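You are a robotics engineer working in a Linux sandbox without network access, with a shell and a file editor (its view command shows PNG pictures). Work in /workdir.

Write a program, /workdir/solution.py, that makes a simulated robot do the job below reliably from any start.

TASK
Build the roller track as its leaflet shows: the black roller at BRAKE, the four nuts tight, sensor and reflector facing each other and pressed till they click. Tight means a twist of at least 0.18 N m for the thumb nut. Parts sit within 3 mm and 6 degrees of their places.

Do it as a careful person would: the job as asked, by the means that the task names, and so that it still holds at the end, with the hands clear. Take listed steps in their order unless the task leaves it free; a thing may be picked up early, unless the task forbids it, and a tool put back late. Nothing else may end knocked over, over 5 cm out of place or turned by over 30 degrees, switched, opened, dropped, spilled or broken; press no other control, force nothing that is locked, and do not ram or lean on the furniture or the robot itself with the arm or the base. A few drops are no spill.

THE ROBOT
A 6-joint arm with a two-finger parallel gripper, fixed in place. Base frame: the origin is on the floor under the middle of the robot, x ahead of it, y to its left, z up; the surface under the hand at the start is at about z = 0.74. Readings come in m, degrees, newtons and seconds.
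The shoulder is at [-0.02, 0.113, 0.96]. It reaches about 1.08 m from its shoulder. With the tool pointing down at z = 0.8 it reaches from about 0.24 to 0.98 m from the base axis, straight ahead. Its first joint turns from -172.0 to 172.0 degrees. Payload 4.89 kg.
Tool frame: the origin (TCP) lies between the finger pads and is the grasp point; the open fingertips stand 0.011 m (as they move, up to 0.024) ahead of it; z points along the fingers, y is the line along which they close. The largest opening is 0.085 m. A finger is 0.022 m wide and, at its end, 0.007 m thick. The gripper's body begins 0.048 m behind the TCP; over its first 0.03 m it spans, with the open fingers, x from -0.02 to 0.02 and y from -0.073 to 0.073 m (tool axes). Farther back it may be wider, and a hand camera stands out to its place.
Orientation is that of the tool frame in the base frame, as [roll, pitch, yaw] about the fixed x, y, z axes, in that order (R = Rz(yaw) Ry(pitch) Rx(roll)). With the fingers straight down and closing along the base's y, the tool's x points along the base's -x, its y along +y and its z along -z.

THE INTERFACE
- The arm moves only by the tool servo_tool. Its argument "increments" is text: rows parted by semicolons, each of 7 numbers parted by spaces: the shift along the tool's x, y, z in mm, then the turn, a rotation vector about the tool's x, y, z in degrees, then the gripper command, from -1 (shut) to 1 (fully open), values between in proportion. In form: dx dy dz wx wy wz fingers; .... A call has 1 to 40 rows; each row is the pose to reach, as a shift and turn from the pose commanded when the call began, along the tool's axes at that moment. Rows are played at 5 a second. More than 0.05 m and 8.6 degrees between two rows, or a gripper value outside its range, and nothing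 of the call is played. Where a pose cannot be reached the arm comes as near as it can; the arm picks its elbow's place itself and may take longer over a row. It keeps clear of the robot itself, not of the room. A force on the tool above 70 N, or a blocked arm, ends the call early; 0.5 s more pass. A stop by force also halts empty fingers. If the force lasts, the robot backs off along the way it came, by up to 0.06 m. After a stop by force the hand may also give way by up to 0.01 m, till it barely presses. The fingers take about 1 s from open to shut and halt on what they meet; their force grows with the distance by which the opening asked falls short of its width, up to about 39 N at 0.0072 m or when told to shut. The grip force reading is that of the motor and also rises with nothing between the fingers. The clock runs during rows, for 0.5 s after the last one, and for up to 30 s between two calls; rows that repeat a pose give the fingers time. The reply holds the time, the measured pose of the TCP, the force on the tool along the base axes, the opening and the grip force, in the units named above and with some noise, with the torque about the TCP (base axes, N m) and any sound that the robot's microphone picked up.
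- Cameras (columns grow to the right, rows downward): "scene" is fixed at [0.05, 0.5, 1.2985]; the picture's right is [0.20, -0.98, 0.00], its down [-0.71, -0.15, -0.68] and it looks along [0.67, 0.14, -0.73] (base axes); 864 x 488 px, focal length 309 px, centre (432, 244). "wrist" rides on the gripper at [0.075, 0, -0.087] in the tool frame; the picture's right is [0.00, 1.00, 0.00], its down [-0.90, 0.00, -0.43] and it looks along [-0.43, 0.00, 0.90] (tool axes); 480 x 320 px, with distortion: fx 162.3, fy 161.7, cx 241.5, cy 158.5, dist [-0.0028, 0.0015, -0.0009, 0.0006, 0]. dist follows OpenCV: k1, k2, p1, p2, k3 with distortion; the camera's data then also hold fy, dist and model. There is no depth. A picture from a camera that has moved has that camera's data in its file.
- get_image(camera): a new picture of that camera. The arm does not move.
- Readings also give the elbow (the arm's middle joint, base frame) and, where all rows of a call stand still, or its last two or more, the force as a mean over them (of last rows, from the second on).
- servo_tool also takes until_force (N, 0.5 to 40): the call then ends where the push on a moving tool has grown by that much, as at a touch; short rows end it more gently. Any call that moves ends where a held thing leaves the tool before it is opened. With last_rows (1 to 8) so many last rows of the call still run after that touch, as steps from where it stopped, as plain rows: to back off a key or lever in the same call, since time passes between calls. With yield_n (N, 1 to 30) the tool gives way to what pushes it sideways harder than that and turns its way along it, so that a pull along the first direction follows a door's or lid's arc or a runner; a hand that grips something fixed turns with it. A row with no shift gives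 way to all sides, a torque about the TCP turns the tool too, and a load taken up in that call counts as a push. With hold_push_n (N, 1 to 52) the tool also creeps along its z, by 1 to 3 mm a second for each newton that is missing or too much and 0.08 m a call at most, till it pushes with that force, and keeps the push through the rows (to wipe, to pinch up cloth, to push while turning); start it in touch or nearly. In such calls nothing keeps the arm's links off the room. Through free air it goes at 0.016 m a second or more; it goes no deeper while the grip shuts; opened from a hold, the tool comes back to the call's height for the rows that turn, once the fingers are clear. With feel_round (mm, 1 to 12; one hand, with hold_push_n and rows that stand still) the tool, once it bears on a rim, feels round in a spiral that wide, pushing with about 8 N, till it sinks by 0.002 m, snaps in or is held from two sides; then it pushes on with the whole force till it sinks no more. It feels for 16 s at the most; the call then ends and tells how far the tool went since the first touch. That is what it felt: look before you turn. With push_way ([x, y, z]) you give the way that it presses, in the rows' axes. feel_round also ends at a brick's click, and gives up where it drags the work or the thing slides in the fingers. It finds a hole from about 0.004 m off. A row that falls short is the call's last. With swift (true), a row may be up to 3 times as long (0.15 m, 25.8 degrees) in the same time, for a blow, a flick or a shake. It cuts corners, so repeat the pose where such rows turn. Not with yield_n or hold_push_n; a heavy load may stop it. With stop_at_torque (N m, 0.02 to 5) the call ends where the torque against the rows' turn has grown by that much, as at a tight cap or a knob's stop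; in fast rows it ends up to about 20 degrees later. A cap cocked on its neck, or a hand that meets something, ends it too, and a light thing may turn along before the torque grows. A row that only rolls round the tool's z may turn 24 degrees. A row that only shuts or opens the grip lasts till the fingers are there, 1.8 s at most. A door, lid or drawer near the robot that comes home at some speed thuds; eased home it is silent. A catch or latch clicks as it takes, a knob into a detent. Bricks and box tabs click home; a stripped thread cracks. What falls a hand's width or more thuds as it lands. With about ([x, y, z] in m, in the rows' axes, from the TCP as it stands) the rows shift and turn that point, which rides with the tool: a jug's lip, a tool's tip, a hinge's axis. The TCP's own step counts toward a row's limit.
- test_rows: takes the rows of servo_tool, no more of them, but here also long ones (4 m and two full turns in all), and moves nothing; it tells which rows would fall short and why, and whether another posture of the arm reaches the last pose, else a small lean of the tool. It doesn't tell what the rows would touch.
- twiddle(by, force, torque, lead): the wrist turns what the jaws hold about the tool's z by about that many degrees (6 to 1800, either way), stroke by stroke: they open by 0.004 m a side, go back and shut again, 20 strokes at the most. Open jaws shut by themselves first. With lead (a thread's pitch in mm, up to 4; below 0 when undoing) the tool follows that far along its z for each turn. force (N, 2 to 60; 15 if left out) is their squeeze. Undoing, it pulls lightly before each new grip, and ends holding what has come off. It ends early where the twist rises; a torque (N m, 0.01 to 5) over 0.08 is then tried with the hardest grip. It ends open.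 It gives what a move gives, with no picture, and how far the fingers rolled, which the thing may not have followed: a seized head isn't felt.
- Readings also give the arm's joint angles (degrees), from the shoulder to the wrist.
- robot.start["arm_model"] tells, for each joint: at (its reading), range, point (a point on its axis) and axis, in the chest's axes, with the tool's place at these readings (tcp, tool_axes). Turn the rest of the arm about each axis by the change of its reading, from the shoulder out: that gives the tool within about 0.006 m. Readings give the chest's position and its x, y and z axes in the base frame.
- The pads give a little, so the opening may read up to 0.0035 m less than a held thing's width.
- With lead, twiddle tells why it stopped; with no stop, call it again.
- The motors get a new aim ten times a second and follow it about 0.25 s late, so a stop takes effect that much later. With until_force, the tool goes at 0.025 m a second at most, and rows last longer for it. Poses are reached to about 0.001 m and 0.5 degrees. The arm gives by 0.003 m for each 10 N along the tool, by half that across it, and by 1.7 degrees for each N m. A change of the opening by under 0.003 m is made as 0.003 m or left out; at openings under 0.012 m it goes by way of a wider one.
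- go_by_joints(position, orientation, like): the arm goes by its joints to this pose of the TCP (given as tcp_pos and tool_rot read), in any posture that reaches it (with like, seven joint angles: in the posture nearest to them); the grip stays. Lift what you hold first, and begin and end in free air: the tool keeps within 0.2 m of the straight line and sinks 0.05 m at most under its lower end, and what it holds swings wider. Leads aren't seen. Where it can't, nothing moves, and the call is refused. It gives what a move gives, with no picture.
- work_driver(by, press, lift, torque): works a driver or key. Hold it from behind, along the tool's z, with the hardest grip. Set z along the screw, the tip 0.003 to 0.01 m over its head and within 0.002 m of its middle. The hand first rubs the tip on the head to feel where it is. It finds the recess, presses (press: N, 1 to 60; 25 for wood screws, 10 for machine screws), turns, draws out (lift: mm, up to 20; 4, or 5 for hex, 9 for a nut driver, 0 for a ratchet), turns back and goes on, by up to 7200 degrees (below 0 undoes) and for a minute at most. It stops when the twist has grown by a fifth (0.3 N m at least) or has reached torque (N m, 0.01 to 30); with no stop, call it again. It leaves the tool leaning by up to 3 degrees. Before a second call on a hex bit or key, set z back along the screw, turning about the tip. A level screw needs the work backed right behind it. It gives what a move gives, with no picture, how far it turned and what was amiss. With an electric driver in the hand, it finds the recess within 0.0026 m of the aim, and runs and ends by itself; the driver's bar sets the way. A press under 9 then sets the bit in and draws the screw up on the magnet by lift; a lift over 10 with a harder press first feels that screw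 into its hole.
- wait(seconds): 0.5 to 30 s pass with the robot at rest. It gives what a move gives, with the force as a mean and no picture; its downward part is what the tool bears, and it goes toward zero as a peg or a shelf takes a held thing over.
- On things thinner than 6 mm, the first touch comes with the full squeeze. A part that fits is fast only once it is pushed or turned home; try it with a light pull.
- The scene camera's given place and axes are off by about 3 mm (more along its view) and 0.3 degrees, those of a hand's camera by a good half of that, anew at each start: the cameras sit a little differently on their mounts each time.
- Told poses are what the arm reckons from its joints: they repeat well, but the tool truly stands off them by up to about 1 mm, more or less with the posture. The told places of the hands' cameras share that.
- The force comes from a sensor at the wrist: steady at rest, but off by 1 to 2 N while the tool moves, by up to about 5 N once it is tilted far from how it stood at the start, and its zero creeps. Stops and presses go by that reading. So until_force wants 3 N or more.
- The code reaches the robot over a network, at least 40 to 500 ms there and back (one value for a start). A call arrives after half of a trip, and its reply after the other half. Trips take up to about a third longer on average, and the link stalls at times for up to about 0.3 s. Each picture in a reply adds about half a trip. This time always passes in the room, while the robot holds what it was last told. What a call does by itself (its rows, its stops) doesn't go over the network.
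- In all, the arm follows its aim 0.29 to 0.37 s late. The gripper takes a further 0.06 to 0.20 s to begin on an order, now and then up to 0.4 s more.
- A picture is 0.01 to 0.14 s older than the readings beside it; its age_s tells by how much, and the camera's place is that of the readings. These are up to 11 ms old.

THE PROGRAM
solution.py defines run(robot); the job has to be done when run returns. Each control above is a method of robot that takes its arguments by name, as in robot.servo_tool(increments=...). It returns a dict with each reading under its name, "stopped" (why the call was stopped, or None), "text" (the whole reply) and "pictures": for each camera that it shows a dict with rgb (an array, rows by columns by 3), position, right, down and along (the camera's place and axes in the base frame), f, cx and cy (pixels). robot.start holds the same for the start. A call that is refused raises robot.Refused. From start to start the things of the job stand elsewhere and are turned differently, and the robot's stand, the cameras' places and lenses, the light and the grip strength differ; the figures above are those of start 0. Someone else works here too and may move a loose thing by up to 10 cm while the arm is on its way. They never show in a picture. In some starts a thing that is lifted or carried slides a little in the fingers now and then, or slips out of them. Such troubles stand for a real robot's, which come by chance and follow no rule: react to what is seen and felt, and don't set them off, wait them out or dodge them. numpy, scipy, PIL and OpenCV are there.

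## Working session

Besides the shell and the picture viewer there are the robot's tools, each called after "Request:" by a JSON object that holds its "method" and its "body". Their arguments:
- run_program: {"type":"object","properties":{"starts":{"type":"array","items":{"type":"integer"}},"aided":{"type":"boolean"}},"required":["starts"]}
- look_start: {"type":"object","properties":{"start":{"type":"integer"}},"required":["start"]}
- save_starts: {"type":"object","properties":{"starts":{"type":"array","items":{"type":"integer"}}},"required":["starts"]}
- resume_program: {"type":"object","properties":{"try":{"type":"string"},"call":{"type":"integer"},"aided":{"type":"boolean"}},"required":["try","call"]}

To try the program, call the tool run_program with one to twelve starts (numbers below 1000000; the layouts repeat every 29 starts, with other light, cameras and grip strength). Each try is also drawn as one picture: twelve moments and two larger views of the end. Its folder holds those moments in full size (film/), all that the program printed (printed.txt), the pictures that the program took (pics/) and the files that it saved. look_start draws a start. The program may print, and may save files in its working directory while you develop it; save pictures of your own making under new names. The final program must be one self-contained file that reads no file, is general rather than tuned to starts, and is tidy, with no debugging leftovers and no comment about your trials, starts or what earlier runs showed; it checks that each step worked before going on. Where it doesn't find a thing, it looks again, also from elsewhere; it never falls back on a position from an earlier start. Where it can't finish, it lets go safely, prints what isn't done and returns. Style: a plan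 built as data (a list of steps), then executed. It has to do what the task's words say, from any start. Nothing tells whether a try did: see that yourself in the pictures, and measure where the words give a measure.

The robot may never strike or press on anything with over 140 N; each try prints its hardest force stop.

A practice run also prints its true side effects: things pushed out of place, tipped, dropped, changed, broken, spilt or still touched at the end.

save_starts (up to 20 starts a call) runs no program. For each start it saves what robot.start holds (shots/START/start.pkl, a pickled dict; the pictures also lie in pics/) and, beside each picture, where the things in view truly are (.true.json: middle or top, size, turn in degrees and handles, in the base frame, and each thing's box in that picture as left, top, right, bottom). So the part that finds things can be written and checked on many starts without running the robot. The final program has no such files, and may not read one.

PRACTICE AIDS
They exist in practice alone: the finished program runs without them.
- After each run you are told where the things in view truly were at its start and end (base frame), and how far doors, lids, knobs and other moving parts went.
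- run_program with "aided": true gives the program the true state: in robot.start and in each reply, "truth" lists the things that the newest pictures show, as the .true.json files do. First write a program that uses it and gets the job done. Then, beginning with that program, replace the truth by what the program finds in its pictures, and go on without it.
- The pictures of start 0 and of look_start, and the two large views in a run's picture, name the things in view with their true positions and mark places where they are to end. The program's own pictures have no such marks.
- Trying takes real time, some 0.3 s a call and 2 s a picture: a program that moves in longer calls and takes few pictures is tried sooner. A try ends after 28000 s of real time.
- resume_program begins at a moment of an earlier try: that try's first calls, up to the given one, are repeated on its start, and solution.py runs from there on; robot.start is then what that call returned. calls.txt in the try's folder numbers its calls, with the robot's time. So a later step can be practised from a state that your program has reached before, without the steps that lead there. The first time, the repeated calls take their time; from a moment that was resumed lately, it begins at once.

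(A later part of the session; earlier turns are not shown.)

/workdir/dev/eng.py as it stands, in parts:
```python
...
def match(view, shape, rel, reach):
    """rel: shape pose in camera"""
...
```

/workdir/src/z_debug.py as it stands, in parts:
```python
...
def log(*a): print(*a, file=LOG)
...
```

Request:
{"method": "run_program", "body": {"starts": [12,13,14,15,16,17,18,19,20,21,22,24], "aided": true}}

```text
start 12: the program ran to its end; ended at 1828 s after 688 calls; force stops 0; side effects: none; picture: runs/050_start12/film.png
truly, at the start (base frame, m): track frame middle [0.56, 0.605, 0.784], turned -38.0 degrees; black brake roller middle [0.343, 0.829, 0.761], turned -75.0 degrees; blue roller middle [0.311, 0.944, 0.761], turned -75.0 degrees; blue roller middle [0.327, 0.886, 0.761], turned -75.0 degrees; blue roller middle [0.358, 0.771, 0.761], turned -75.0 degrees; blue roller middle [0.734, 0.419, 0.761], turned -18.0 degrees; blue roller middle [0.791, 0.401, 0.761], turned -18.0 degrees; blue roller middle [0.848, 0.383, 0.761], turned -18.0 degrees; guide rail middle [0.437, 0.413, 0.748], turned 139.0 degrees; guide rail middle [0.431, 0.504, 0.748], turned -40.0 degrees; end stop middle [0.63, 0.205, 0.758], turned -54.0 degrees; thumb nut middle [0.219, 0.623, 0.747], turned -15.0 degrees; thumb nut middle [0.714, 0.159, 0.747], turned 156.0 degrees; thumb nut middle [0.247, 0.673, 0.747], turned -163.0 degrees; thumb nut middle [0.791, 0.243, 0.747], turned 4.0 degrees; light sensor middle [0.631, 0.336, 0.751], turned -25.0 degrees
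truly, at the end (base frame, m): track frame middle [0.56, 0.605, 0.784], turned -38.0 degrees; black brake roller middle [0.445, 0.695, 0.787], turned -38.0 degrees; blue roller middle [0.627, 0.554, 0.787], turned 142.0 degrees; blue roller middle [0.511, 0.659, 0.81], turned -46.0 degrees; blue roller middle [0.59, 0.582, 0.787], turned -38.0 degrees; blue roller middle [0.482, 0.667, 0.787], turned -38.0 degrees; blue roller middle [0.518, 0.638, 0.787], turned -38.0 degrees; blue roller middle [0.554, 0.61, 0.787], turned -38.0 degrees; guide rail middle [0.437, 0.413, 0.748], turned 139.0 degrees; guide rail middle [0.431, 0.504, 0.748], turned -40.0 degrees; end stop middle [0.63, 0.205, 0.758], turned -54.0 degrees; thumb nut middle [0.219, 0.623, 0.747], turned -15.0 degrees; thumb nut middle [0.714, 0.159, 0.747], turned 156.0 degrees; thumb nut middle [0.247, 0.673, 0.747], turned -163.0 degrees; thumb nut middle [0.791, 0.243, 0.747], turned 4.0 degrees; light sensor middle [0.631, 0.336, 0.751], turned -25.0 degrees
FAIL lay in the blue roller 6

start 13: the program ran to its end; ended at 1241 s after 479 calls; force stops 0; side effects: rt roller was dropped, not set down; rt roller was dropped, not set down; rt roller was dropped, not set down; rt roller was dropped, not set down; rt roller was dropped, not set down; picture: runs/050_start13/film.png
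truly, at the start (base frame, m): track frame middle [0.52, 0.555, 0.784], turned -49.0 degrees; black brake roller middle [0.336, 0.874, 0.761], turned -17.0 degrees; blue roller middle [0.221, 0.908, 0.761], turned -17.0 degrees; blue roller middle [0.279, 0.891, 0.761], turned -17.0 degrees; blue roller middle [0.394, 0.856, 0.761], turned -17.0 degrees; blue roller middle [0.701, 0.347, 0.761], turned -21.0 degrees; blue roller middle [0.757, 0.325, 0.761], turned -21.0 degrees; blue roller middle [0.813, 0.304, 0.761], turned -21.0 degrees; guide rail middle [0.389, 0.353, 0.748], turned -48.0 degrees; guide rail middle [0.429, 0.401, 0.748], turned 136.0 degrees; end stop middle [0.583, 0.189, 0.758], turned 41.0 degrees; thumb nut middle [0.264, 0.672, 0.747], turned 14.0 degrees; thumb nut middle [0.653, 0.115, 0.747], turned -94.0 degrees; thumb nut middle [0.269, 0.57, 0.747], turned -44.0 degrees; thumb nut middle [0.654, 0.199, 0.747], turned -71.0 degrees; light sensor middle [0.594, 0.299, 0.751], turned -143.0 degrees
truly, at the end (base frame, m): track frame middle [0.52, 0.556, 0.784], turned -48.0 degrees; black brake roller middle [0.424, 0.664, 0.787], turned 132.0 degrees; blue roller middle [0.607, 0.458, 0.787], turned 131.0 degrees; blue roller middle [0.515, 0.561, 0.787], turned 132.0 degrees; blue roller middle [0.485, 0.595, 0.787], turned 132.0 degrees; blue roller middle [0.454, 0.63, 0.787], turned -48.0 degrees; blue roller middle [0.576, 0.493, 0.787], turned -48.0 degrees; blue roller middle [0.546, 0.527, 0.787], turned 132.0 degrees; guide rail middle [0.389, 0.353, 0.748], turned -48.0 degrees; guide rail middle [0.429, 0.401, 0.748], turned 136.0 degrees; end stop middle [0.583, 0.189, 0.758], turned 41.0 degrees; thumb nut middle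 [0.264, 0.672, 0.747], turned 14.0 degrees; thumb nut middle [0.653, 0.115, 0.747], turned -94.0 degrees; thumb nut middle [0.269, 0.57, 0.747], turned -44.0 degrees; thumb nut middle [0.654, 0.199, 0.747], turned -71.0 degrees; light sensor middle [0.594, 0.299, 0.751], turned -143.0 degrees

start 14: the program ran to its end; ended at 1347 s after 488 calls; force stops 0; side effects: none; picture: runs/050_start14/film.png
truly, at the start (base frame, m): track frame middle [0.609, 0.51, 0.784], turned -50.0 degrees; black brake roller middle [0.381, 0.711, 0.761], turned -46.0 degrees; blue roller middle [0.297, 0.796, 0.761], turned -46.0 degrees; blue roller middle [0.339, 0.753, 0.761], turned -46.0 degrees; blue roller middle [0.423, 0.668, 0.761], turned -46.0 degrees; blue roller middle [0.766, 0.327, 0.761], turned -32.0 degrees; blue roller middle [0.817, 0.295, 0.761], turned -32.0 degrees; blue roller middle [0.868, 0.264, 0.761], turned -32.0 degrees; guide rail middle [0.489, 0.276, 0.748], turned 128.0 degrees; guide rail middle [0.486, 0.384, 0.748], turned -39.0 degrees; end stop middle [0.827, 0.133, 0.758], turned 34.0 degrees; thumb nut middle [0.302, 0.497, 0.747], turned -139.0 degrees; thumb nut middle [0.843, 0.023, 0.747], turned -46.0 degrees; thumb nut middle [0.363, 0.41, 0.747], turned 134.0 degrees; thumb nut middle [0.75, 0.068, 0.747], turned -137.0 degrees; light sensor middle [0.648, 0.166, 0.751], turned -73.0 degrees
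truly, at the end (base frame, m): track frame middle [0.608, 0.509, 0.784], turned -50.0 degrees; black brake roller middle [0.514, 0.621, 0.787], turned -50.0 degrees; blue roller middle [0.663, 0.446, 0.787], turned -50.0 degrees; blue roller middle [0.693, 0.41, 0.787], turned 130.0 degrees; blue roller middle [0.544, 0.586, 0.787], turned 130.0 degrees; blue roller middle [0.575, 0.551, 0.787], turned 130.0 degrees; blue roller middle [0.604, 0.516, 0.787], turned 130.0 degrees; blue roller middle [0.634, 0.481, 0.787], turned -50.0 degrees; guide rail middle [0.489, 0.276, 0.748], turned 128.0 degrees; guide rail middle [0.486, 0.384, 0.748], turned -39.0 degrees; end stop middle [0.827, 0.133, 0.758], turned 34.0 degrees; thumb nut middle [0.302, 0.497, 0.747], turned -139.0 degrees; thumb nut middle [0.843, 0.023, 0.747], turned -46.0 degrees; thumb nut middle [0.363, 0.41, 0.747], turned 134.0 degrees; thumb nut middle [0.75, 0.068, 0.747], turned -137.0 degrees; light sensor middle [0.648, 0.166, 0.751], turned -73.0 degrees

start 15: the program ran to its end; ended at 1720 s after 661 calls; force stops 0; side effects: none; picture: runs/050_start15/film.png
truly, at the start (base frame, m): track frame middle [0.491, 0.62, 0.784], turned -41.0 degrees; black brake roller middle [0.272, 0.892, 0.761], turned -33.0 degrees; blue roller middle [0.171, 0.957, 0.761], turned -33.0 degrees; blue roller middle [0.222, 0.925, 0.761], turned -33.0 degrees; blue roller middle [0.322, 0.859, 0.761], turned -33.0 degrees; blue roller middle [0.703, 0.433, 0.761], turned -59.0 degrees; blue roller middle [0.734, 0.382, 0.761], turned -59.0 degrees; blue roller middle [0.765, 0.331, 0.761], turned -59.0 degrees; guide rail middle [0.231, 0.466, 0.748], turned 135.0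 degrees; guide rail middle [0.323, 0.475, 0.748], turned 120.0 degrees; end stop middle [0.516, 0.255, 0.758], turned -87.0 degrees; thumb nut middle [0.175, 0.603, 0.747], turned -57.0 degrees; thumb nut middle [0.594, 0.215, 0.747], turned -79.0 degrees; thumb nut middle [0.241, 0.665, 0.747], turned 71.0 degrees; thumb nut middle [0.714, 0.213, 0.747], turned 76.0 degrees; light sensor middle [0.485, 0.35, 0.751], turned -168.0 degrees
truly, at the end (base frame, m): track frame middle [0.491, 0.62, 0.784], turned -41.0 degrees; black brake roller middle [0.381, 0.716, 0.787], turned 139.0 degrees; blue roller middle [0.416, 0.687, 0.787], turned -41.0 degrees; blue roller middle [0.518, 0.594, 0.787], turned -41.0 degrees; blue roller middle [0.45, 0.656, 0.787], turned -41.0 degrees; blue roller middle [0.485, 0.626, 0.787], turned -41.0 degrees; blue roller middle [0.589, 0.534, 0.787], turned 139.0 degrees; blue roller middle [0.554, 0.565, 0.787], turned 139.0 degrees; guide rail middle [0.231, 0.466, 0.748], turned 135.0 degrees; guide rail middle [0.323, 0.475, 0.748], turned 120.0 degrees; end stop middle [0.516, 0.255, 0.758], turned -87.0 degrees; thumb nut middle [0.175, 0.603, 0.747], turned -57.0 degrees; thumb nut middle [0.594, 0.215, 0.747], turned -79.0 degrees; thumb nut middle [0.241, 0.665, 0.747], turned 71.0 degrees; thumb nut middle [0.714, 0.213, 0.747], turned 76.0 degrees; light sensor middle [0.485, 0.35, 0.751], turned -168.0 degrees
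FAIL lay in the blue roller 6

start 16: the program ran to its end; ended at 2101 s after 732 calls; force stops 0; side effects: rt roller was dropped, not set down; rt roller was dropped, not set down; rt roller was dropped, not set down; rt roller was dropped, not set down; picture: runs/050_start16/film.png
truly, at the start (base frame, m): track frame middle [0.561, 0.604, 0.784], turned 137.0 degrees; black brake roller middle [0.293, 0.838, 0.761], turned -47.0 degrees; blue roller middle [0.211, 0.926, 0.761], turned -47.0 degrees; blue roller middle [0.252, 0.882, 0.761], turned -47.0 degrees; blue roller middle [0.333, 0.794, 0.761], turned -47.0 degrees; blue roller middle [0.787, 0.418, 0.761], turned -53.0 degrees; blue roller middle [0.823, 0.37, 0.761], turned -53.0 degrees; blue roller middle [0.858, 0.321, 0.761], turned -53.0 degrees; guide rail middle [0.373, 0.429, 0.748], turned -44.0 degrees; guide rail middle [0.428, 0.491, 0.748], turned -34.0 degrees; end stop middle [0.738, 0.104, 0.758], turned 166.0 degrees; thumb nut middle [0.246, 0.568, 0.747], turned 162.0 degrees; thumb nut middle [0.654, 0.345, 0.747], turned 41.0 degrees; thumb nut middle [0.309, 0.633, 0.747], turned 162.0 degrees; thumb nut middle [0.775, 0.263, 0.747], turned -165.0 degrees; light sensor middle [0.611, 0.314, 0.751], turned -71.0 degrees
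truly, at the end (base frame, m): track frame middle [0.561, 0.604, 0.784], turned 138.0 degrees; black brake roller middle [0.668, 0.504, 0.787], turned -42.0 degrees; blue roller middle [0.5, 0.661, 0.787], turned 137.0 degrees; blue roller middle [0.533, 0.63, 0.787], turned -42.0 degrees; blue roller middle [0.601, 0.568, 0.787], turned -42.0 degrees; blue roller middle [0.635, 0.536, 0.787], turned 138.0 degrees; blue roller middle [0.664, 0.588, 0.815], turned 135.0 degrees; blue roller middle [0.567, 0.599, 0.787], turned -42.0 degrees; guide rail middle [0.373, 0.429, 0.748], turned -44.0 degrees; guide rail middle [0.428, 0.491, 0.748], turned -34.0 degrees; end stop middle [0.738, 0.104, 0.758], turned 166.0 degrees; thumb nut middle [0.246, 0.568, 0.747], turned 162.0 degrees; thumb nut middle [0.654, 0.345, 0.747], turned 41.0 degrees; thumb nut middle [0.309, 0.633, 0.747], turned 162.0 degrees; thumb nut middle [0.775, 0.263, 0.747], turned -165.0 degrees; light sensor middle [0.611, 0.314, 0.751], turned -71.0 degrees
FAIL lay in the blue roller 6

start 17: the program ran to its end; ended at 1445 s after 533 calls; force stops 0; side effects: rt roller was dropped, not set down; rt roller was dropped, not set down; rt roller was dropped, not set down; rt roller was dropped, not set down; picture: runs/050_start17/film.png
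truly, at the start (base frame, m): track frame middle [0.641, 0.538, 0.784], turned -44.0 degrees; black brake roller middle [0.449, 0.822, 0.761], turned -60.0 degrees; blue roller middle [0.389, 0.926, 0.761], turned -60.0 degrees; blue roller middle [0.419, 0.874, 0.761], turned -60.0 degrees; blue roller middle [0.479, 0.77, 0.761], turned -60.0 degrees; blue roller middle [0.848, 0.386, 0.761], turned -30.0 degrees; blue roller middle [0.9, 0.356, 0.761], turned -30.0 degrees; blue roller middle [0.952, 0.326, 0.761], turned -30.0 degrees; guide rail middle [0.44, 0.387, 0.748], turned -47.0 degrees; guide rail middle [0.503, 0.436, 0.748], turned -44.0 degrees; end stop middle [0.911, 0.121, 0.758], turned 170.0 degrees; thumb nut middle [0.297, 0.511, 0.747], turned 136.0 degrees; thumb nut middle [0.795, 0.132, 0.747], turned 99.0 degrees; thumb nut middle [0.353, 0.599, 0.747], turned -116.0 degrees; thumb nut middle [0.721, 0.092, 0.747], turned -69.0 degrees; light sensor middle [0.684, 0.223, 0.751], turned -152.0 degrees
truly, at the end (base frame, m): track frame middle [0.641, 0.537, 0.784], turned -44.0 degrees; black brake roller middle [0.537, 0.64, 0.787], turned 136.0 degrees; blue roller middle [0.57, 0.608, 0.787], turned -44.0 degrees; blue roller middle [0.529, 0.747, 0.755], turned -57.0 degrees; blue roller middle [0.669, 0.511, 0.787], turned -44.0 degrees; blue roller middle [0.602, 0.576, 0.787], turned 136.0 degrees; blue roller middle [0.794, 0.406, 0.755], turned 139.0 degrees; blue roller middle [0.636, 0.544, 0.787], turned -44.0 degrees; guide rail middle [0.44, 0.387, 0.748], turned -47.0 degrees; guide rail middle [0.503, 0.436, 0.748], turned -44.0 degrees; end stop middle [0.911, 0.121, 0.758], turned 170.0 degrees; thumb nut middle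 [0.297, 0.511, 0.747], turned 136.0 degrees; thumb nut middle [0.795, 0.132, 0.747], turned 99.0 degrees; thumb nut middle [0.353, 0.599, 0.747], turned -116.0 degrees; thumb nut middle [0.721, 0.092, 0.747], turned -69.0 degrees; light sensor middle [0.684, 0.223, 0.751], turned -152.0 degrees
FAIL lay in the blue roller 5

start 18: the program ran to its end; ended at 1174 s after 448 calls; force stops 0; side effects: none; picture: runs/050_start18/film.png
truly, at the start (base frame, m): track frame middle [0.468, 0.603, 0.784], turned -42.0 degrees; black brake roller middle [0.265, 0.877, 0.761], turned -53.0 degrees; blue roller middle [0.193, 0.973, 0.761], turned -53.0 degrees; blue roller middle [0.229, 0.925, 0.761], turned -53.0 degrees; blue roller middle [0.3, 0.829, 0.761], turned -53.0 degrees; blue roller middle [0.69, 0.469, 0.761], turned -40.0 degrees; blue roller middle [0.736, 0.43, 0.761], turned -40.0 degrees; blue roller middle [0.781, 0.391, 0.761], turned -40.0 degrees; guide rail middle [0.26, 0.482, 0.748], turned 132.0 degrees; guide rail middle [0.351, 0.469, 0.748], turned -49.0 degrees; end stop middle [0.693, 0.155, 0.758], turned 143.0 degrees; thumb nut middle [0.196, 0.71, 0.747], turned -147.0 degrees; thumb nut middle [0.564, 0.201, 0.747], turned 59.0 degrees; thumb nut middle [0.214, 0.657, 0.747], turned 84.0 degrees; thumb nut middle [0.7, 0.295, 0.747], turned -132.0 degrees; light sensor middle [0.534, 0.322, 0.751], turned -67.0 degrees
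truly, at the end (base frame, m): track frame middle [0.468, 0.603, 0.784], turned -42.0 degrees; black brake roller middle [0.361, 0.702, 0.787], turned -42.0 degrees; blue roller middle [0.394, 0.671, 0.787], turned 138.0 degrees; blue roller middle [0.496, 0.577, 0.787], turned -42.0 degrees; blue roller middle [0.419, 0.669, 0.811], turned -69.0 degrees; blue roller middle [0.427, 0.638, 0.787], turned -42.0 degrees; blue roller middle [0.462, 0.608, 0.787], turned 138.0 degrees; blue roller middle [0.641, 0.468, 0.755], turned -38.0 degrees; guide rail middle [0.26, 0.482, 0.748], turned 132.0 degrees; guide rail middle [0.351, 0.469, 0.748], turned -49.0 degrees; end stop middle [0.693, 0.155, 0.758], turned 143.0 degrees; thumb nut middle [0.196, 0.71, 0.747], turned -147.0 degrees; thumb nut middle [0.564, 0.201, 0.747], turned 59.0 degrees; thumb nut middle [0.214, 0.657, 0.747], turned 84.0 degrees; thumb nut middle [0.7, 0.295, 0.747], turned -132.0 degrees; light sensor middle [0.534, 0.322, 0.751], turned -67.0 degrees
FAIL lay in the blue roller 5

start 19: the program ran to its end; ended at 2158 s after 702 calls; force stops 0; side effects: none; picture: runs/050_start19/film.png
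truly, at the start (base frame, m): track frame middle [0.528, 0.593, 0.784], turned -40.0 degrees; black brake roller middle [0.296, 0.801, 0.761], turned -42.0 degrees; blue roller middle [0.206, 0.881, 0.761], turned -42.0 degrees; blue roller middle [0.251, 0.841, 0.761], turned -42.0 degrees; blue roller middle [0.34, 0.761, 0.761], turned -42.0 degrees; blue roller middle [0.699, 0.434, 0.761], turned -43.0 degrees; blue roller middle [0.742, 0.393, 0.761], turned -43.0 degrees; blue roller middle [0.786, 0.352, 0.761], turned -43.0 degrees; guide rail middle [0.411, 0.356, 0.748], turned -42.0 degrees; guide rail middle [0.395, 0.495, 0.748], turned -53.0 degrees; end stop middle [0.86, 0.272, 0.758], turned 126.0 degrees; thumb nut middle [0.279, 0.519, 0.747], turned 165.0 degrees; thumb nut middle [0.61, 0.177, 0.747], turned 96.0 degrees; thumb nut middle [0.206, 0.55, 0.747], turned -104.0 degrees; thumb nut middle [0.714, 0.232, 0.747], turned -143.0 degrees; light sensor middle [0.552, 0.295, 0.751], turned 112.0 degrees
truly, at the end (base frame, m): track frame middle [0.528, 0.593, 0.784], turned -40.0 degrees; black brake roller middle [0.418, 0.687, 0.787], turned 140.0 degrees; blue roller middle [0.593, 0.538, 0.787], turned -40.0 degrees; blue roller middle [0.441, 0.669, 0.811], turned -40.0 degrees; blue roller middle [0.487, 0.627, 0.787], turned 140.0 degrees; blue roller middle [0.453, 0.658, 0.787], turned 140.0 degrees; blue roller middle [0.522, 0.598, 0.787], turned 140.0 degrees; blue roller middle [0.558, 0.568, 0.787], turned -40.0 degrees; guide rail middle [0.411, 0.356, 0.748], turned -42.0 degrees; guide rail middle [0.395, 0.495, 0.748], turned -53.0 degrees; end stop middle [0.86, 0.272, 0.758], turned 126.0 degrees; thumb nut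 middle [0.279, 0.519, 0.747], turned 165.0 degrees; thumb nut middle [0.61, 0.177, 0.747], turned 96.0 degrees; thumb nut middle [0.206, 0.55, 0.747], turned -104.0 degrees; thumb nut middle [0.714, 0.232, 0.747], turned -143.0 degrees; light sensor middle [0.552, 0.295, 0.751], turned 112.0 degrees
FAIL lay in the blue roller 6

start 20: the program ran to its end; ended at 1461 s after 530 calls; force stops 0; side effects: none; picture: runs/050_start20/film.png
truly, at the start (base frame, m): track frame middle [0.676, 0.571, 0.784], turned -43.0 degrees; black brake roller middle [0.478, 0.813, 0.761], turned -20.0 degrees; blue roller middle [0.365, 0.855, 0.761], turned -20.0 degrees; blue roller middle [0.422, 0.834, 0.761], turned -20.0 degrees; blue roller middle [0.534, 0.793, 0.761], turned -20.0 degrees; blue roller middle [0.842, 0.399, 0.761], turned -24.0 degrees; blue roller middle [0.896, 0.375, 0.761], turned -24.0 degrees; blue roller middle [0.951, 0.35, 0.761], turned -24.0 degrees; guide rail middle [0.507, 0.434, 0.748], turned -45.0 degrees; guide rail middle [0.545, 0.472, 0.748], turned -42.0 degrees; end stop middle [0.672, 0.224, 0.758], turned -171.0 degrees; thumb nut middle [0.297, 0.655, 0.747], turned -179.0 degrees; thumb nut middle [0.782, 0.091, 0.747], turned 94.0 degrees; thumb nut middle [0.424, 0.617, 0.747], turned 65.0 degrees; thumb nut middle [0.899, 0.117, 0.747], turned -121.0 degrees; light sensor middle [0.7, 0.291, 0.751], turned -31.0 degrees
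truly, at the end (base frame, m): track frame middle [0.653, 0.548, 0.784], turned -43.0 degrees; black brake roller middle [0.546, 0.647, 0.787], turned -43.0 degrees; blue roller middle [0.748, 0.459, 0.787], turned -43.0 degrees; blue roller middle [0.714, 0.49, 0.787], turned -43.0 degrees; blue roller middle [0.58, 0.615, 0.787], turned 137.0 degrees; blue roller middle [0.647, 0.553, 0.787], turned -43.0 degrees; blue roller middle [0.68, 0.521, 0.787], turned 137.0 degrees; blue roller middle [0.613, 0.584, 0.787], turned -42.0 degrees; guide rail middle [0.507, 0.434, 0.748], turned -45.0 degrees; guide rail middle [0.545, 0.472, 0.748], turned -42.0 degrees; end stop middle [0.672, 0.224, 0.758], turned -171.0 degrees; thumb nut middle [0.297, 0.655, 0.747], turned -179.0 degrees; thumb nut middle [0.782, 0.091, 0.747], turned 94.0 degrees; thumb nut middle [0.424, 0.617, 0.747], turned 65.0 degrees; thumb nut middle [0.899, 0.117, 0.747], turned -121.0 degrees; light sensor middle [0.7, 0.291, 0.751], turned -31.0 degrees

start 21: the program ran to its end; ended at 1467 s after 443 calls; force stops 0; side effects: none; picture: runs/050_start21/film.png
truly, at the start (base frame, m): track frame middle [0.637, 0.544, 0.784], turned -45.0 degrees; black brake roller middle [0.482, 0.825, 0.761], turned -59.0 degrees; blue roller middle [0.419, 0.927, 0.761], turned -59.0 degrees; blue roller middle [0.45, 0.876, 0.761], turned -59.0 degrees; blue roller middle [0.513, 0.774, 0.761], turned -59.0 degrees; blue roller middle [0.862, 0.43, 0.761], turned -65.0 degrees; blue roller middle [0.887, 0.375, 0.761], turned -65.0 degrees; blue roller middle [0.912, 0.321, 0.761], turned -65.0 degrees; guide rail middle [0.418, 0.449, 0.748], turned -46.0 degrees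; guide rail middle [0.475, 0.481, 0.748], turned 127.0 degrees; end stop middle [0.728, 0.192, 0.758], turned 115.0 degrees; thumb nut middle [0.286, 0.671, 0.747], turned -3.0 degrees; thumb nut middle [0.857, 0.141, 0.747], turned 119.0 degrees; thumb nut middle [0.403, 0.689, 0.747], turned -99.0 degrees; thumb nut middle [0.966, 0.247, 0.747], turned 108.0 degrees; light sensor middle [0.73, 0.313, 0.751], turned -112.0 degrees
truly, at the end (base frame, m): track frame middle [0.637, 0.543, 0.784], turned -45.0 degrees; black brake roller middle [0.516, 0.714, 0.755], turned 145.0 degrees; blue roller middle [0.419, 0.927, 0.761], turned -59.0 degrees; blue roller middle [0.45, 0.876, 0.761], turned -59.0 degrees; blue roller middle [0.513, 0.774, 0.761], turned -58.0 degrees; blue roller middle [0.862, 0.43, 0.761], turned -65.0 degrees; blue roller middle [0.887, 0.375, 0.761], turned -65.0 degrees; blue roller middle [0.912, 0.321, 0.761], turned -65.0 degrees; guide rail middle [0.418, 0.449, 0.748], turned -46.0 degrees; guide rail middle [0.475, 0.481, 0.748], turned 127.0 degrees; end stop middle [0.728, 0.192, 0.758], turned 115.0 degrees; thumb nut middle [0.286, 0.671, 0.747], turned -3.0 degrees; thumb nut middle [0.857, 0.141, 0.747], turned 119.0 degrees; thumb nut middle [0.403, 0.689, 0.747], turned -99.0 degrees; thumb nut middle [0.966, 0.247, 0.747], turned 108.0 degrees; light sensor middle [0.73, 0.313, 0.751], turned -112.0 degrees
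FAIL lay in the black roller at BRAKE

start 22: the program ran to its end; ended at 688 s after 263 calls; force stops 0; side effects: none; picture: runs/050_start22/film.png
truly, at the start (base frame, m): track frame middle [0.655, 0.481, 0.784], turned -47.0 degrees; black brake roller middle [0.465, 0.725, 0.761], turned -62.0 degrees; blue roller middle [0.408, 0.831, 0.761], turned -62.0 degrees; blue roller middle [0.436, 0.778, 0.761], turned -62.0 degrees; blue roller middle [0.493, 0.672, 0.761], turned -62.0 degrees; blue roller middle [0.873, 0.307, 0.761], turned -29.0 degrees; blue roller middle [0.925, 0.278, 0.761], turned -29.0 degrees; blue roller middle [0.978, 0.249, 0.761], turned -29.0 degrees; guide rail middle [0.459, 0.375, 0.748], turned -52.0 degrees; guide rail middle [0.496, 0.447, 0.748], turned -47.0 degrees; end stop middle [0.725, 0.155, 0.758], turned -67.0 degrees; thumb nut middle [0.34, 0.578, 0.747], turned 81.0 degrees; thumb nut middle [0.87, 0.189, 0.747], turned -18.0 degrees; thumb nut middle [0.361, 0.683, 0.747], turned 84.0 degrees; thumb nut middle [0.818, 0.15, 0.747], turned -140.0 degrees; light sensor middle [0.677, 0.244, 0.751], turned 49.0 degrees
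truly, at the end (base frame, m): track frame middle [0.655, 0.481, 0.784], turned -47.0 degrees; black brake roller middle [0.5, 0.71, 0.771], turned -95.0 degrees; blue roller middle [0.409, 0.831, 0.761], turned -62.0 degrees; blue roller middle [0.437, 0.778, 0.761], turned -62.0 degrees; blue roller middle [0.497, 0.673, 0.761], turned -62.0 degrees; blue roller middle [0.873, 0.307, 0.761], turned -29.0 degrees; blue roller middle [0.925, 0.278, 0.761], turned -29.0 degrees; blue roller middle [0.978, 0.249, 0.761], turned -29.0 degrees; guide rail middle [0.459, 0.375, 0.748], turned -52.0 degrees; guide rail middle [0.496, 0.447, 0.748], turned -47.0 degrees; end stop middle [0.725, 0.155, 0.758], turned -67.0 degrees; thumb nut middle [0.34, 0.578, 0.747], turned 81.0 degrees; thumb nut middle [0.87, 0.189, 0.747], turned -18.0 degrees; thumb nut middle [0.361, 0.683, 0.747], turned 84.0 degrees; thumb nut middle [0.818, 0.15, 0.747], turned -140.0 degrees; light sensor middle [0.677, 0.244, 0.751], turned 49.0 degrees
FAIL lay in the black roller at BRAKE

start 24: the program ran to its end; ended at 2214 s after 808 calls; force stops 0; side effects: rt roller was dropped, not set down; rt roller was dropped, not set down; rt roller was dropped, not set down; rt roller was dropped, not set down; picture: runs/050_start24/film.png
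truly, at the start (base frame, m): track frame middle [0.588, 0.516, 0.784], turned -46.0 degrees; black brake roller middle [0.413, 0.763, 0.761], turned -43.0 degrees; blue roller middle [0.325, 0.846, 0.761], turned -43.0 degrees; blue roller middle [0.369, 0.805, 0.761], turned -43.0 degrees; blue roller middle [0.456, 0.722, 0.761], turned -43.0 degrees; blue roller middle [0.751, 0.355, 0.761], turned -44.0 degrees; blue roller middle [0.794, 0.314, 0.761], turned -44.0 degrees; blue roller middle [0.837, 0.272, 0.761], turned -44.0 degrees; guide rail middle [0.477, 0.262, 0.748], turned -39.0 degrees; guide rail middle [0.455, 0.403, 0.748], turned -58.0 degrees; end stop middle [0.896, 0.196, 0.758], turned 148.0 degrees; thumb nut middle [0.235, 0.573, 0.747], turned -96.0 degrees; thumb nut middle [0.687, 0.139, 0.747], turned 60.0 degrees; thumb nut middle [0.362, 0.64, 0.747], turned 125.0 degrees; thumb nut middle [0.787, 0.081, 0.747], turned 70.0 degrees; light sensor middle [0.61, 0.273, 0.751], turned 93.0 degrees
truly, at the end (base frame, m): track frame middle [0.588, 0.516, 0.784], turned -46.0 degrees; black brake roller middle [0.487, 0.621, 0.787], turned 134.0 degrees; blue roller middle [0.571, 0.543, 0.81], turned -50.0 degrees; blue roller middle [0.615, 0.489, 0.787], turned 134.0 degrees; blue roller middle [0.646, 0.456, 0.787], turned -46.0 degrees; blue roller middle [0.52, 0.588, 0.787], turned -46.0 degrees; blue roller middle [0.551, 0.555, 0.787], turned 134.0 degrees; blue roller middle [0.584, 0.523, 0.787], turned -46.0 degrees; guide rail middle [0.477, 0.262, 0.748], turned -39.0 degrees; guide rail middle [0.455, 0.403, 0.748], turned -58.0 degrees; end stop middle [0.896, 0.196, 0.758], turned 148.0 degrees; thumb nut middle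 [0.235, 0.573, 0.747], turned -96.0 degrees; thumb nut middle [0.687, 0.139, 0.747], turned 60.0 degrees; thumb nut middle [0.361, 0.639, 0.747], turned 124.0 degrees; thumb nut middle [0.787, 0.081, 0.747], turned 70.0 degrees; light sensor middle [0.61, 0.273, 0.751], turned 93.0 degrees
FAIL lay in the blue roller 6
```

```bash
cd /workdir; cat > dev/falls.py <<'E'
import sys,glob,re
for f in sorted(glob.glob(f'/workdir/runs/{sys.argv[1]}*/log.txt')):
    cur=None; print(f.split('/')[-2])
    for l in open(f):
        l=l.rstrip()
        if l.startswith('=='): cur=dict(drop='',true=None,ev=[])
        elif l.startswith('DROP'): cur['drop']=l.split()[-1]; cur['ev']=[]
        elif l.startswith('TRUE') and cur['true'] is None: cur['true']=l[5:]
        elif l.startswith('!!') and 'let fall' not in l: cur['ev'].append('!'+l[11:40])
        elif re.match(r' (slide_clear|look_anew|survey|search_frame|put_down|locate|study|roll_over)',l): cur['ev'].append(l.split()[0][:4])
        elif l.startswith('Traceback'): print('TRACEBACK')
        elif l[:2] in('OK','FA') and cur['drop']:
            ev=[]; 
            for e in cur['ev']:
                if ev and ev[-1][0]==e: ev[-1][1]+=1
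                else: ev.append([e,1])
            if len(sys.argv)<3 or l[0]=='F' or len(ev)>int(sys.argv[2]): print('  ',l[:2],l.split()[-2 if l[0]=='O' else -1],'#'+cur['drop'],(cur['true'] or '')[:70],' '.join(e+(str(n) if n>1 else '') for e,n in ev)[:170])
E
python3 dev/falls.py 050
```

```text
050_start12
   OK BRAKE #31 [([-181, 23, 38], 135, 97)] sear loca
   OK 1 #87 [([-223, -16, 15], 156, 90)] sear loca look
   OK 2 #147 [([-223, -16, 15], 156, 90), ([245, 35, 15], 110, 90)] sear loca
   OK 3 #202 [([-223, -16, 15], 156, 90), ([45, -1, 61], 12, 86)] sear loca
   OK 4 #257 [([-223, -15, 15], 156, 90), ([-70, 12, 70], -8, 96)] sear loca look surv sear loca look surv sear surv2 loca !the fingers met something at  sear loca
   OK 5 #411 [([-210, -20, 15], 155, 90), ([-71, 13, 70], -8, 96)] sear loca
050_start13
   OK BRAKE #31 [([-198, 29, 15], -175, 90)] sear loca look surv sear loca slid look surv sear loca
   OK 1 #147 [([117, -3, 64], -156, 90)] sear loca
   OK 2 #203 [([-219, 84, 15], -155, 90)] sear loca
   OK 3 #258 [([-251, 38, 15], 159, 90)] sear loca
   OK 4 #313 [([226, 17, 15], -149, 90)] sear loca
   OK 5 #375 [([218, 4, 15], -14, 90)] sear loca
   OK 6 #431 [([-275, 7, 15], -174, 90)] sear loca
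050_start14
   OK BRAKE #31 [([-283, -31, 31], -110, 102)] sear surv loca
   OK 1 #95 [([-252, -26, 32], -157, 103)] sear loca2
   OK 2 #173 [] sear loca
   OK 3 #229 [([231, 13, 31], 81, 105)] sear loca2
   OK 4 #300 [([129, 4, 62], -2, 103)] sear loca
   OK 5 #356 [([-199, -26, 15], 178, 90)] sear loca look
   OK 6 #440 [([-202, -121, 15], 175, 90)] sear loca
050_start15
   OK BRAKE #33 [([-195, 22, 15], -177, 90)] sear loca look surv sear loca slid look surv loca
   OK 1 #139 [([-236, 15, 15], 3, 90)] sear loca
   OK 2 #195 [] sear loca
   OK 3 #251 [([225, 3, 15], 17, 90)] sear loca
   OK 4 #307 [([122, 1, 61], -34, 87)] sear
   OK 5 #356 [([130, 1, 47], 0, 90), ([195, -12, 15], 179, 90)] sear loca look loca slid look loca
050_start16
   OK BRAKE #31 [([14, 1, 66], 179, 89)] sear loca
   OK 1 #99 [([-221, -11, 15], -10, 90)] sear loca
   OK 2 #155 [([261, 6, 15], 176, 90)] sear loca2
   OK 3 #213 [([-194, -12, 15], -2, 90)] sear loca look
   OK 4 #273 [([261, -1, 15], 174, 90), ([-194, -11, 15], -2, 90)] sear loca2
   OK 5 #331 [([218, 9, 15], -3, 90), ([-194, -11, 15], -2, 90)] sear loca
   FA 6 #583 [([-198, -61, 15], -3, 90)] sear surv sear surv6 !no blue roller is to be seen sear surv sear surv6 !no blue roller is to be seen
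050_start17
   OK BRAKE #31 [([-241, 27, 15], 175, 90)] sear loca look loca slid look loca
   OK 1 #121 [([-195, 35, 15], -179, 90)] sear loca look
   OK 2 #181 [([-195, 34, 15], -179, 90), ([125, 2, 35], 156, 116)] sear loca
   OK 3 #237 [([-196, 35, 15], -179, 90), ([200, 11, 15], -177, 90)] sear loca look
   OK 4 #297 [([-238, 74, 15], -4, 90), ([-204, 31, 15], 169, 90), ([200, 12, 15],  sear loca look loca !the fingers met something at  sear loca slid look loca
050_start18
   OK BRAKE #31 [([-198, 25, 15], -3, 90)] sear loca look loca slid look surv sear loca
   OK 1 #131 [] sear loca
   OK 2 #187 [([90, -2, 15], -59, 90)] sear loca
   OK 3 #243 [([319, 141, 15], 147, 90)] sear loca
   OK 4 #299 [([-81, 16, 71], -23, 96)] sear
   FA 5 #349 [([-81, 16, 71], -27, 96), ([213, 17, 15], -176, 90)] sear loca look loca !the fingers met something at  sear !the fingers met something at  sear !the fingers missed the blue r
050_start19
   OK BRAKE #31 [([-215, -2, 15], -175, 90)] sear loca look loca slid look surv sear loca
   OK 1 #137 [([-198, 3, 36], 167, 117)] sear
   OK 2 #186 [([-197, 3, 35], 167, 117), ([216, -4, 23], 36, 80)] sear loca
   OK 3 #247 [([53, -13, 27], 110, 104)] sear loca
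   OK 4 #302 [([-118, 1, 71], 1, 90)] sear
   OK 5 #351 [([-196, 2, 15], -1, 90), ([-119, 1, 71], 1, 90)] sear loca look loca slid look loca look loca slid look loca slid look loca
050_start20
   OK BRAKE #39 [([-198, 47, 15], -5, 90)] sear loca look surv sear loca slid look surv loca look loca slid look surv loca
   OK 1 #205 [] sear loca
   OK 2 #260 [] sear loca
   OK 3 #317 [([74, 4, 63], 5, 104)] sear loca
   OK 4 #372 [([100, 1, 15], 137, 90)] sear loca
   OK 5 #427 [([17, 31, 72], 0, 98)] sear loca
   OK 6 #482 [([-236, 4, 15], 15, 90)] sear loca
050_start21
   FA BRAKE #31 [([-207, 37, 16], -170, 90)] sear loca look loca slid look loca slid look loca slid look loca slid look loca slid look loca slid look loca slid look !the black roller can't be got sear loca slid look
050_start22
   FA BRAKE #31 [([-274, 43, 31], -48, 104)] sear surv sear surv6 !no black roller is to be seen sear surv sear surv6 !no black roller is to be seen sear loca look surv sear surv6 !no black roller is to be seen
050_start24
   OK BRAKE #31 [([-195, 21, 15], -178, 90)] sear loca look surv sear loca slid look surv loca look loca slid look surv sear loca slid look surv sear loca slid look surv loca slid look surv loca
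   OK 1 #269 [([-206, -15, 15], -16, 90)] sear loca look
   OK 2 #329 [([-206, -15, 15], -16, 90), ([71, 1, 61], -165, 93)] sear loca
   OK 3 #385 [([-206, -16, 15], -16, 90), ([345, 20, 19], -89, 90)] sear loca
   OK 4 #441 [([-292, 54, 19], 86, 90), ([-206, -16, 15], -15, 90)] sear loca
   OK 5 #496 [([-32, 6, 70], -4, 96), ([-206, -16, 15], -15, 90)] sear loca slid look loca slid look loca slid look loca
```

```bash
cd /workdir; cat > dev/seg.py <<'E'
import sys,re,glob
f=sorted(glob.glob(f'/workdir/runs/{sys.argv[1]}'))[-1]+'/log.txt'; a,b=int(sys.argv[2]),int(sys.argv[3]); full=len(sys.argv)>4; n=0; pics=[]
for l in open(f):
    m=re.match(r'\s+#(\d+)',l)
    if m: n=int(m.group(1))
    if not a<=n<=b or l.startswith('        err'): continue
    if m and 'picture' in l: pics.append(n); continue
    if m and not full: continue
    if re.match(r'  observe \S+ \d+ new: gone:\s*$',l) or l.startswith('  frame') or l.startswith('  leaflet'): continue
    l=re.sub(r'\(\d.*?\)','',l.rstrip()) if 'observe' in l else l.rstrip()
    print(pics or '',re.sub(r'\s+',' ',l)[:190]); pics=[]
E
python3 dev/seg.py 050_start12 257 400; echo; python3 dev/seg.py 050_start18 299 330; echo; python3 dev/seg.py 050_start19 302 330;  echo; python3 dev/seg.py 050_start24 496 525
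```

```text
 DROP blue roller 4 [ 9. 6. 164.] 257
 !! TROUBLE let fall
  recover
[262, 264] TRUE [([-223, -15, 15], 156, 90), ([-70, 12, 70], -8, 96)]
  mount blue roller
  check blue roller
[266]  shows 0.28 0.0 [0.11 -1.30 4.08 1.10 -0.00 -0.10]
[268]  shows 0.4 0.0 [0.25 -2.25 0.60 -0.32 -0.01 -1.17]
  search_frame
[270, 272, 274, 276, 278]  guess [-230.75 4.57 19.22] [-231.98 6.79 14.20] 0.19
  guess [-62.40 2.12 80.55] [-58.15 10.66 73.70] 0.19
  observe 0.8s 10 new: blue roller[-256 18 21]0.75 gone:
  observe 0.7s 11 new: blue roller[-224 -9 21]0.78 gone:
  locate
[280, 282, 284]  route 12.6s blue roller [-256. 18. 21.] None
  stations
[286]  route 11.5s blue roller [-256. 18. 21.] None
  look_anew
[288]  observe 0.3s 8 new: gone: thumb nut[-285 -193 7]0.99
  survey
[290]  observe 1.2s 9 new: thumb nut[-281 -194 7]0.92 gone:
[292, 294]  search_frame
[296, 298, 300, 302, 304]  guess [-230.61 5.37 18.82] [-232.90 4.92 4.15] 0.2
  guess [-62.45 1.96 80.48] [-66.35 3.82 86.62] 0.18
  observe 0.8s 10 new: blue roller[-256 18 21]0.75 gone:
  observe 0.8s 11 new: blue roller[-224 -9 21]0.75 gone:
  locate
[306, 308, 310]  route 12.6s blue roller [-256. 18. 21.] None
  stations
[312]  route 12.7s blue roller [-256. 18. 21.] None
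  look_anew
[314]  survey
[316, 318, 320]  search_frame
[322, 324, 326, 328, 330]  guess [-230.14 4.79 18.90] [-228.63 1.45 26.89] 0.2
  guess [-62.01 1.69 80.60] [-57.68 10.90 73.76] 0.18
  survey
[332, 334, 336]  survey
[338]  observe 0.7s 10 new: blue roller[-227 -21 21]0.64 gone:
[340, 342]  locate
[344]  observe 0.5s 11 new: blue roller[-256 18 21]0.83 gone:
[346, 348]  route 11.7s blue roller [-229. -21. 15.] [(2, 31, 30), (15, -20, 30)]
  take
[350, 352] !! TROUBLE the fingers met something at the blue roller
  recover
[361, 363] TRUE [([-223, -15, 15], 155, 90), ([-70, 12, 70], -8, 96)]
  mount blue roller
  check blue roller
[365]  shows 0.38 0.0 [0.38 -1.53 3.95 1.18 -0.00 0.15]
[367]  shows 0.4 0.0 [0.70 -2.30 1.28 0.23 0.00 -0.04]
  search_frame
[369, 371, 373, 375, 377]  guess [-62.77 1.48 80.74] [-58.31 10.88 73.69] 0.2
  locate
[379, 381, 383]  route 9.4s blue roller [-259. 21. 21.] [(17, 49, 4.5), (17, -18, 4.5)]
  take
[385, 391]  held 0.82 0.96 [-0.63 0.14 0.48 0.00 -0.67 0.13]
  insert blue roller
[393]  held 0.79 0.97 [-0.91 0.42 0.75 0.00 -0.88 0.07]
  check blue roller
[400]  shows 0.94 0.99 [-0.41 1.24 -0.39 0.33 0.00 0.02]
 OK lay in the blue roller 4 154
 == lay in the blue roller 5
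  mount blue roller
  route 8.0s blue roller [-227. -13. 15.] [(2, 29, 6.0), (15, -22, 6.0)]
  take

 DROP blue roller 4 [ 10. 5. 164.] 299
 !! TROUBLE let fall
  recover
[304, 306] TRUE [([-81, 16, 71], -23, 96)]
  mount blue roller
  check blue roller
[308]  shows 0.19 0.0 [1.92 0.19 2.15 0.37 0.01 -0.50]
[310]  shows 0.38 0.0 [0.67 -2.23 0.24 0.09 -0.00 -0.42]
  search_frame
[312, 314, 316, 318, 320]  guess [-66.31 5.57 80.52] [-62.06 9.18 74.16] 0.29
  route 3.0s blue roller [-396. 78. 21.] [(15, 32, 2.5), (15, -11, 2.5)]
  take
[322, 328]  held 0.98 0.95 [0.14 0.37 0.33 0.00 -0.66 0.03]
  insert blue roller
[330]  held 0.85 0.98 [-0.05 0.42 0.16 0.00 -0.11 0.10]

 DROP blue roller 4 [-28. 1. 164.] 302
 !! TROUBLE let fall
  recover
[307, 309] TRUE [([-118, 1, 71], 1, 90)]
  mount blue roller
  check blue roller
[311]  shows 0.27 0.0 [-0.52 -1.00 3.44 1.00 0.01 -0.22]
[313]  shows 0.39 0.0 [0.37 -2.50 0.62 -0.23 0.00 -0.87]
  search_frame
[315, 317, 319, 321, 323]  guess [-105.84 -0.43 80.65] [-103.63 9.10 72.48] 0.11
  guess [-45.19 -2.06 82.24] [-69.13 -24.22 112.48] 0.04
  route 5.2s blue roller [355. -16. 21.] [(0, -29, 0.0), (15, -16, 0.0)]
  take

 DROP blue roller 5 [ 54. 2. 164.] 496
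 !! TROUBLE let fall
  recover
[501, 503] TRUE [([-32, 6, 70], -4, 96), ([-206, -16, 15], -15, 90)]
  mount blue roller
  check blue roller
[505]  shows 0.27 0.0 [-0.41 -1.84 3.77 1.31 0.00 -0.37]
[507]  shows 0.27 0.0 [3.47 -2.99 -0.50 0.31 -0.00 -0.10]
  search_frame
[509, 511, 513, 515, 517]  guess [-27.93 2.30 82.38] [-33.08 6.71 87.35] 0.2
  observe 0.9s 10 new: blue roller[-203 -20 21]0.76 gone: blue roller[-206 -16 21]0.65
  locate
[519, 521, 523]  route 11.5s blue roller [-203. -16. 14.] None
  stations
[525]  route 11.8s blue roller [-203. -16. 14.] None
  slide_clear
```

```bash
cd /workdir; ls; ls dev | head -100; wc -l src/*.py; md5sum solution.py dev/final_047.py
```

```text
dev
pics
runs
shots
solution.py
src
start0
arm0.py
base.py
build.py
c.png
c1.png
cal0.pkl
calib.py
cast.npy
e.py
e1.py
e2.py
e3.py
e4.py
e5.py
e6.py
e7.py
e8.py
ed.py
eng.py
falls.py
fin.py
fin2.py
fin3.py
final_047.py
g0.pkl
geo.py
h_drop.py
h_dropdata.py
h_dropr.py
h_fall.py
h_fr.py
h_over.py
h_overdata.py
h_roll.py
h_roll2.py
h_roll3.py
h_slide.py
h_smalldata.py
lg.py
lib.py
m_scene0.png
m_scene1.png
m_scene2.png
m_wrist0.png
m_wrist1.png
m_wrist2.png
mont.py
nutR.pkl
nutheld.pkl
ov.py
reach.py
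seg.py
show.py
shp.py
slips.py
src_016
src_047
st.py
t1.py
t10.py
t11.py
t12.py
t13.py
t14.py
t15.py
t16.py
t17.py
t18.py
t19.py
t2.py
t20.py
t21.py
t22.py
t23.py
t24.py
t25.py
t26.py
t27.py
t3.py
t30.py
t31.py
t32.py
t33.py
t34.py
t35.py
t36.pkl
t36.py
t37.py
t38.py
t39.py
t4.py
t40.py
t41.py
t42.py
t43.py
t44.py
t45.py
t46.py
t47.py
t48.py
  181 src/a_geom.py
  218 src/b_parts.py
  386 src/c_see.py
  118 src/d_arm.py
  157 src/e_bench.py
  598 src/f_job.py
   70 src/z_debug.py
 1728 total
bd69b4ccecec9a437861768ee9d689db  solution.py
ef6d117ed370fcefc0bd7edc106ab943  dev/final_047.py
```

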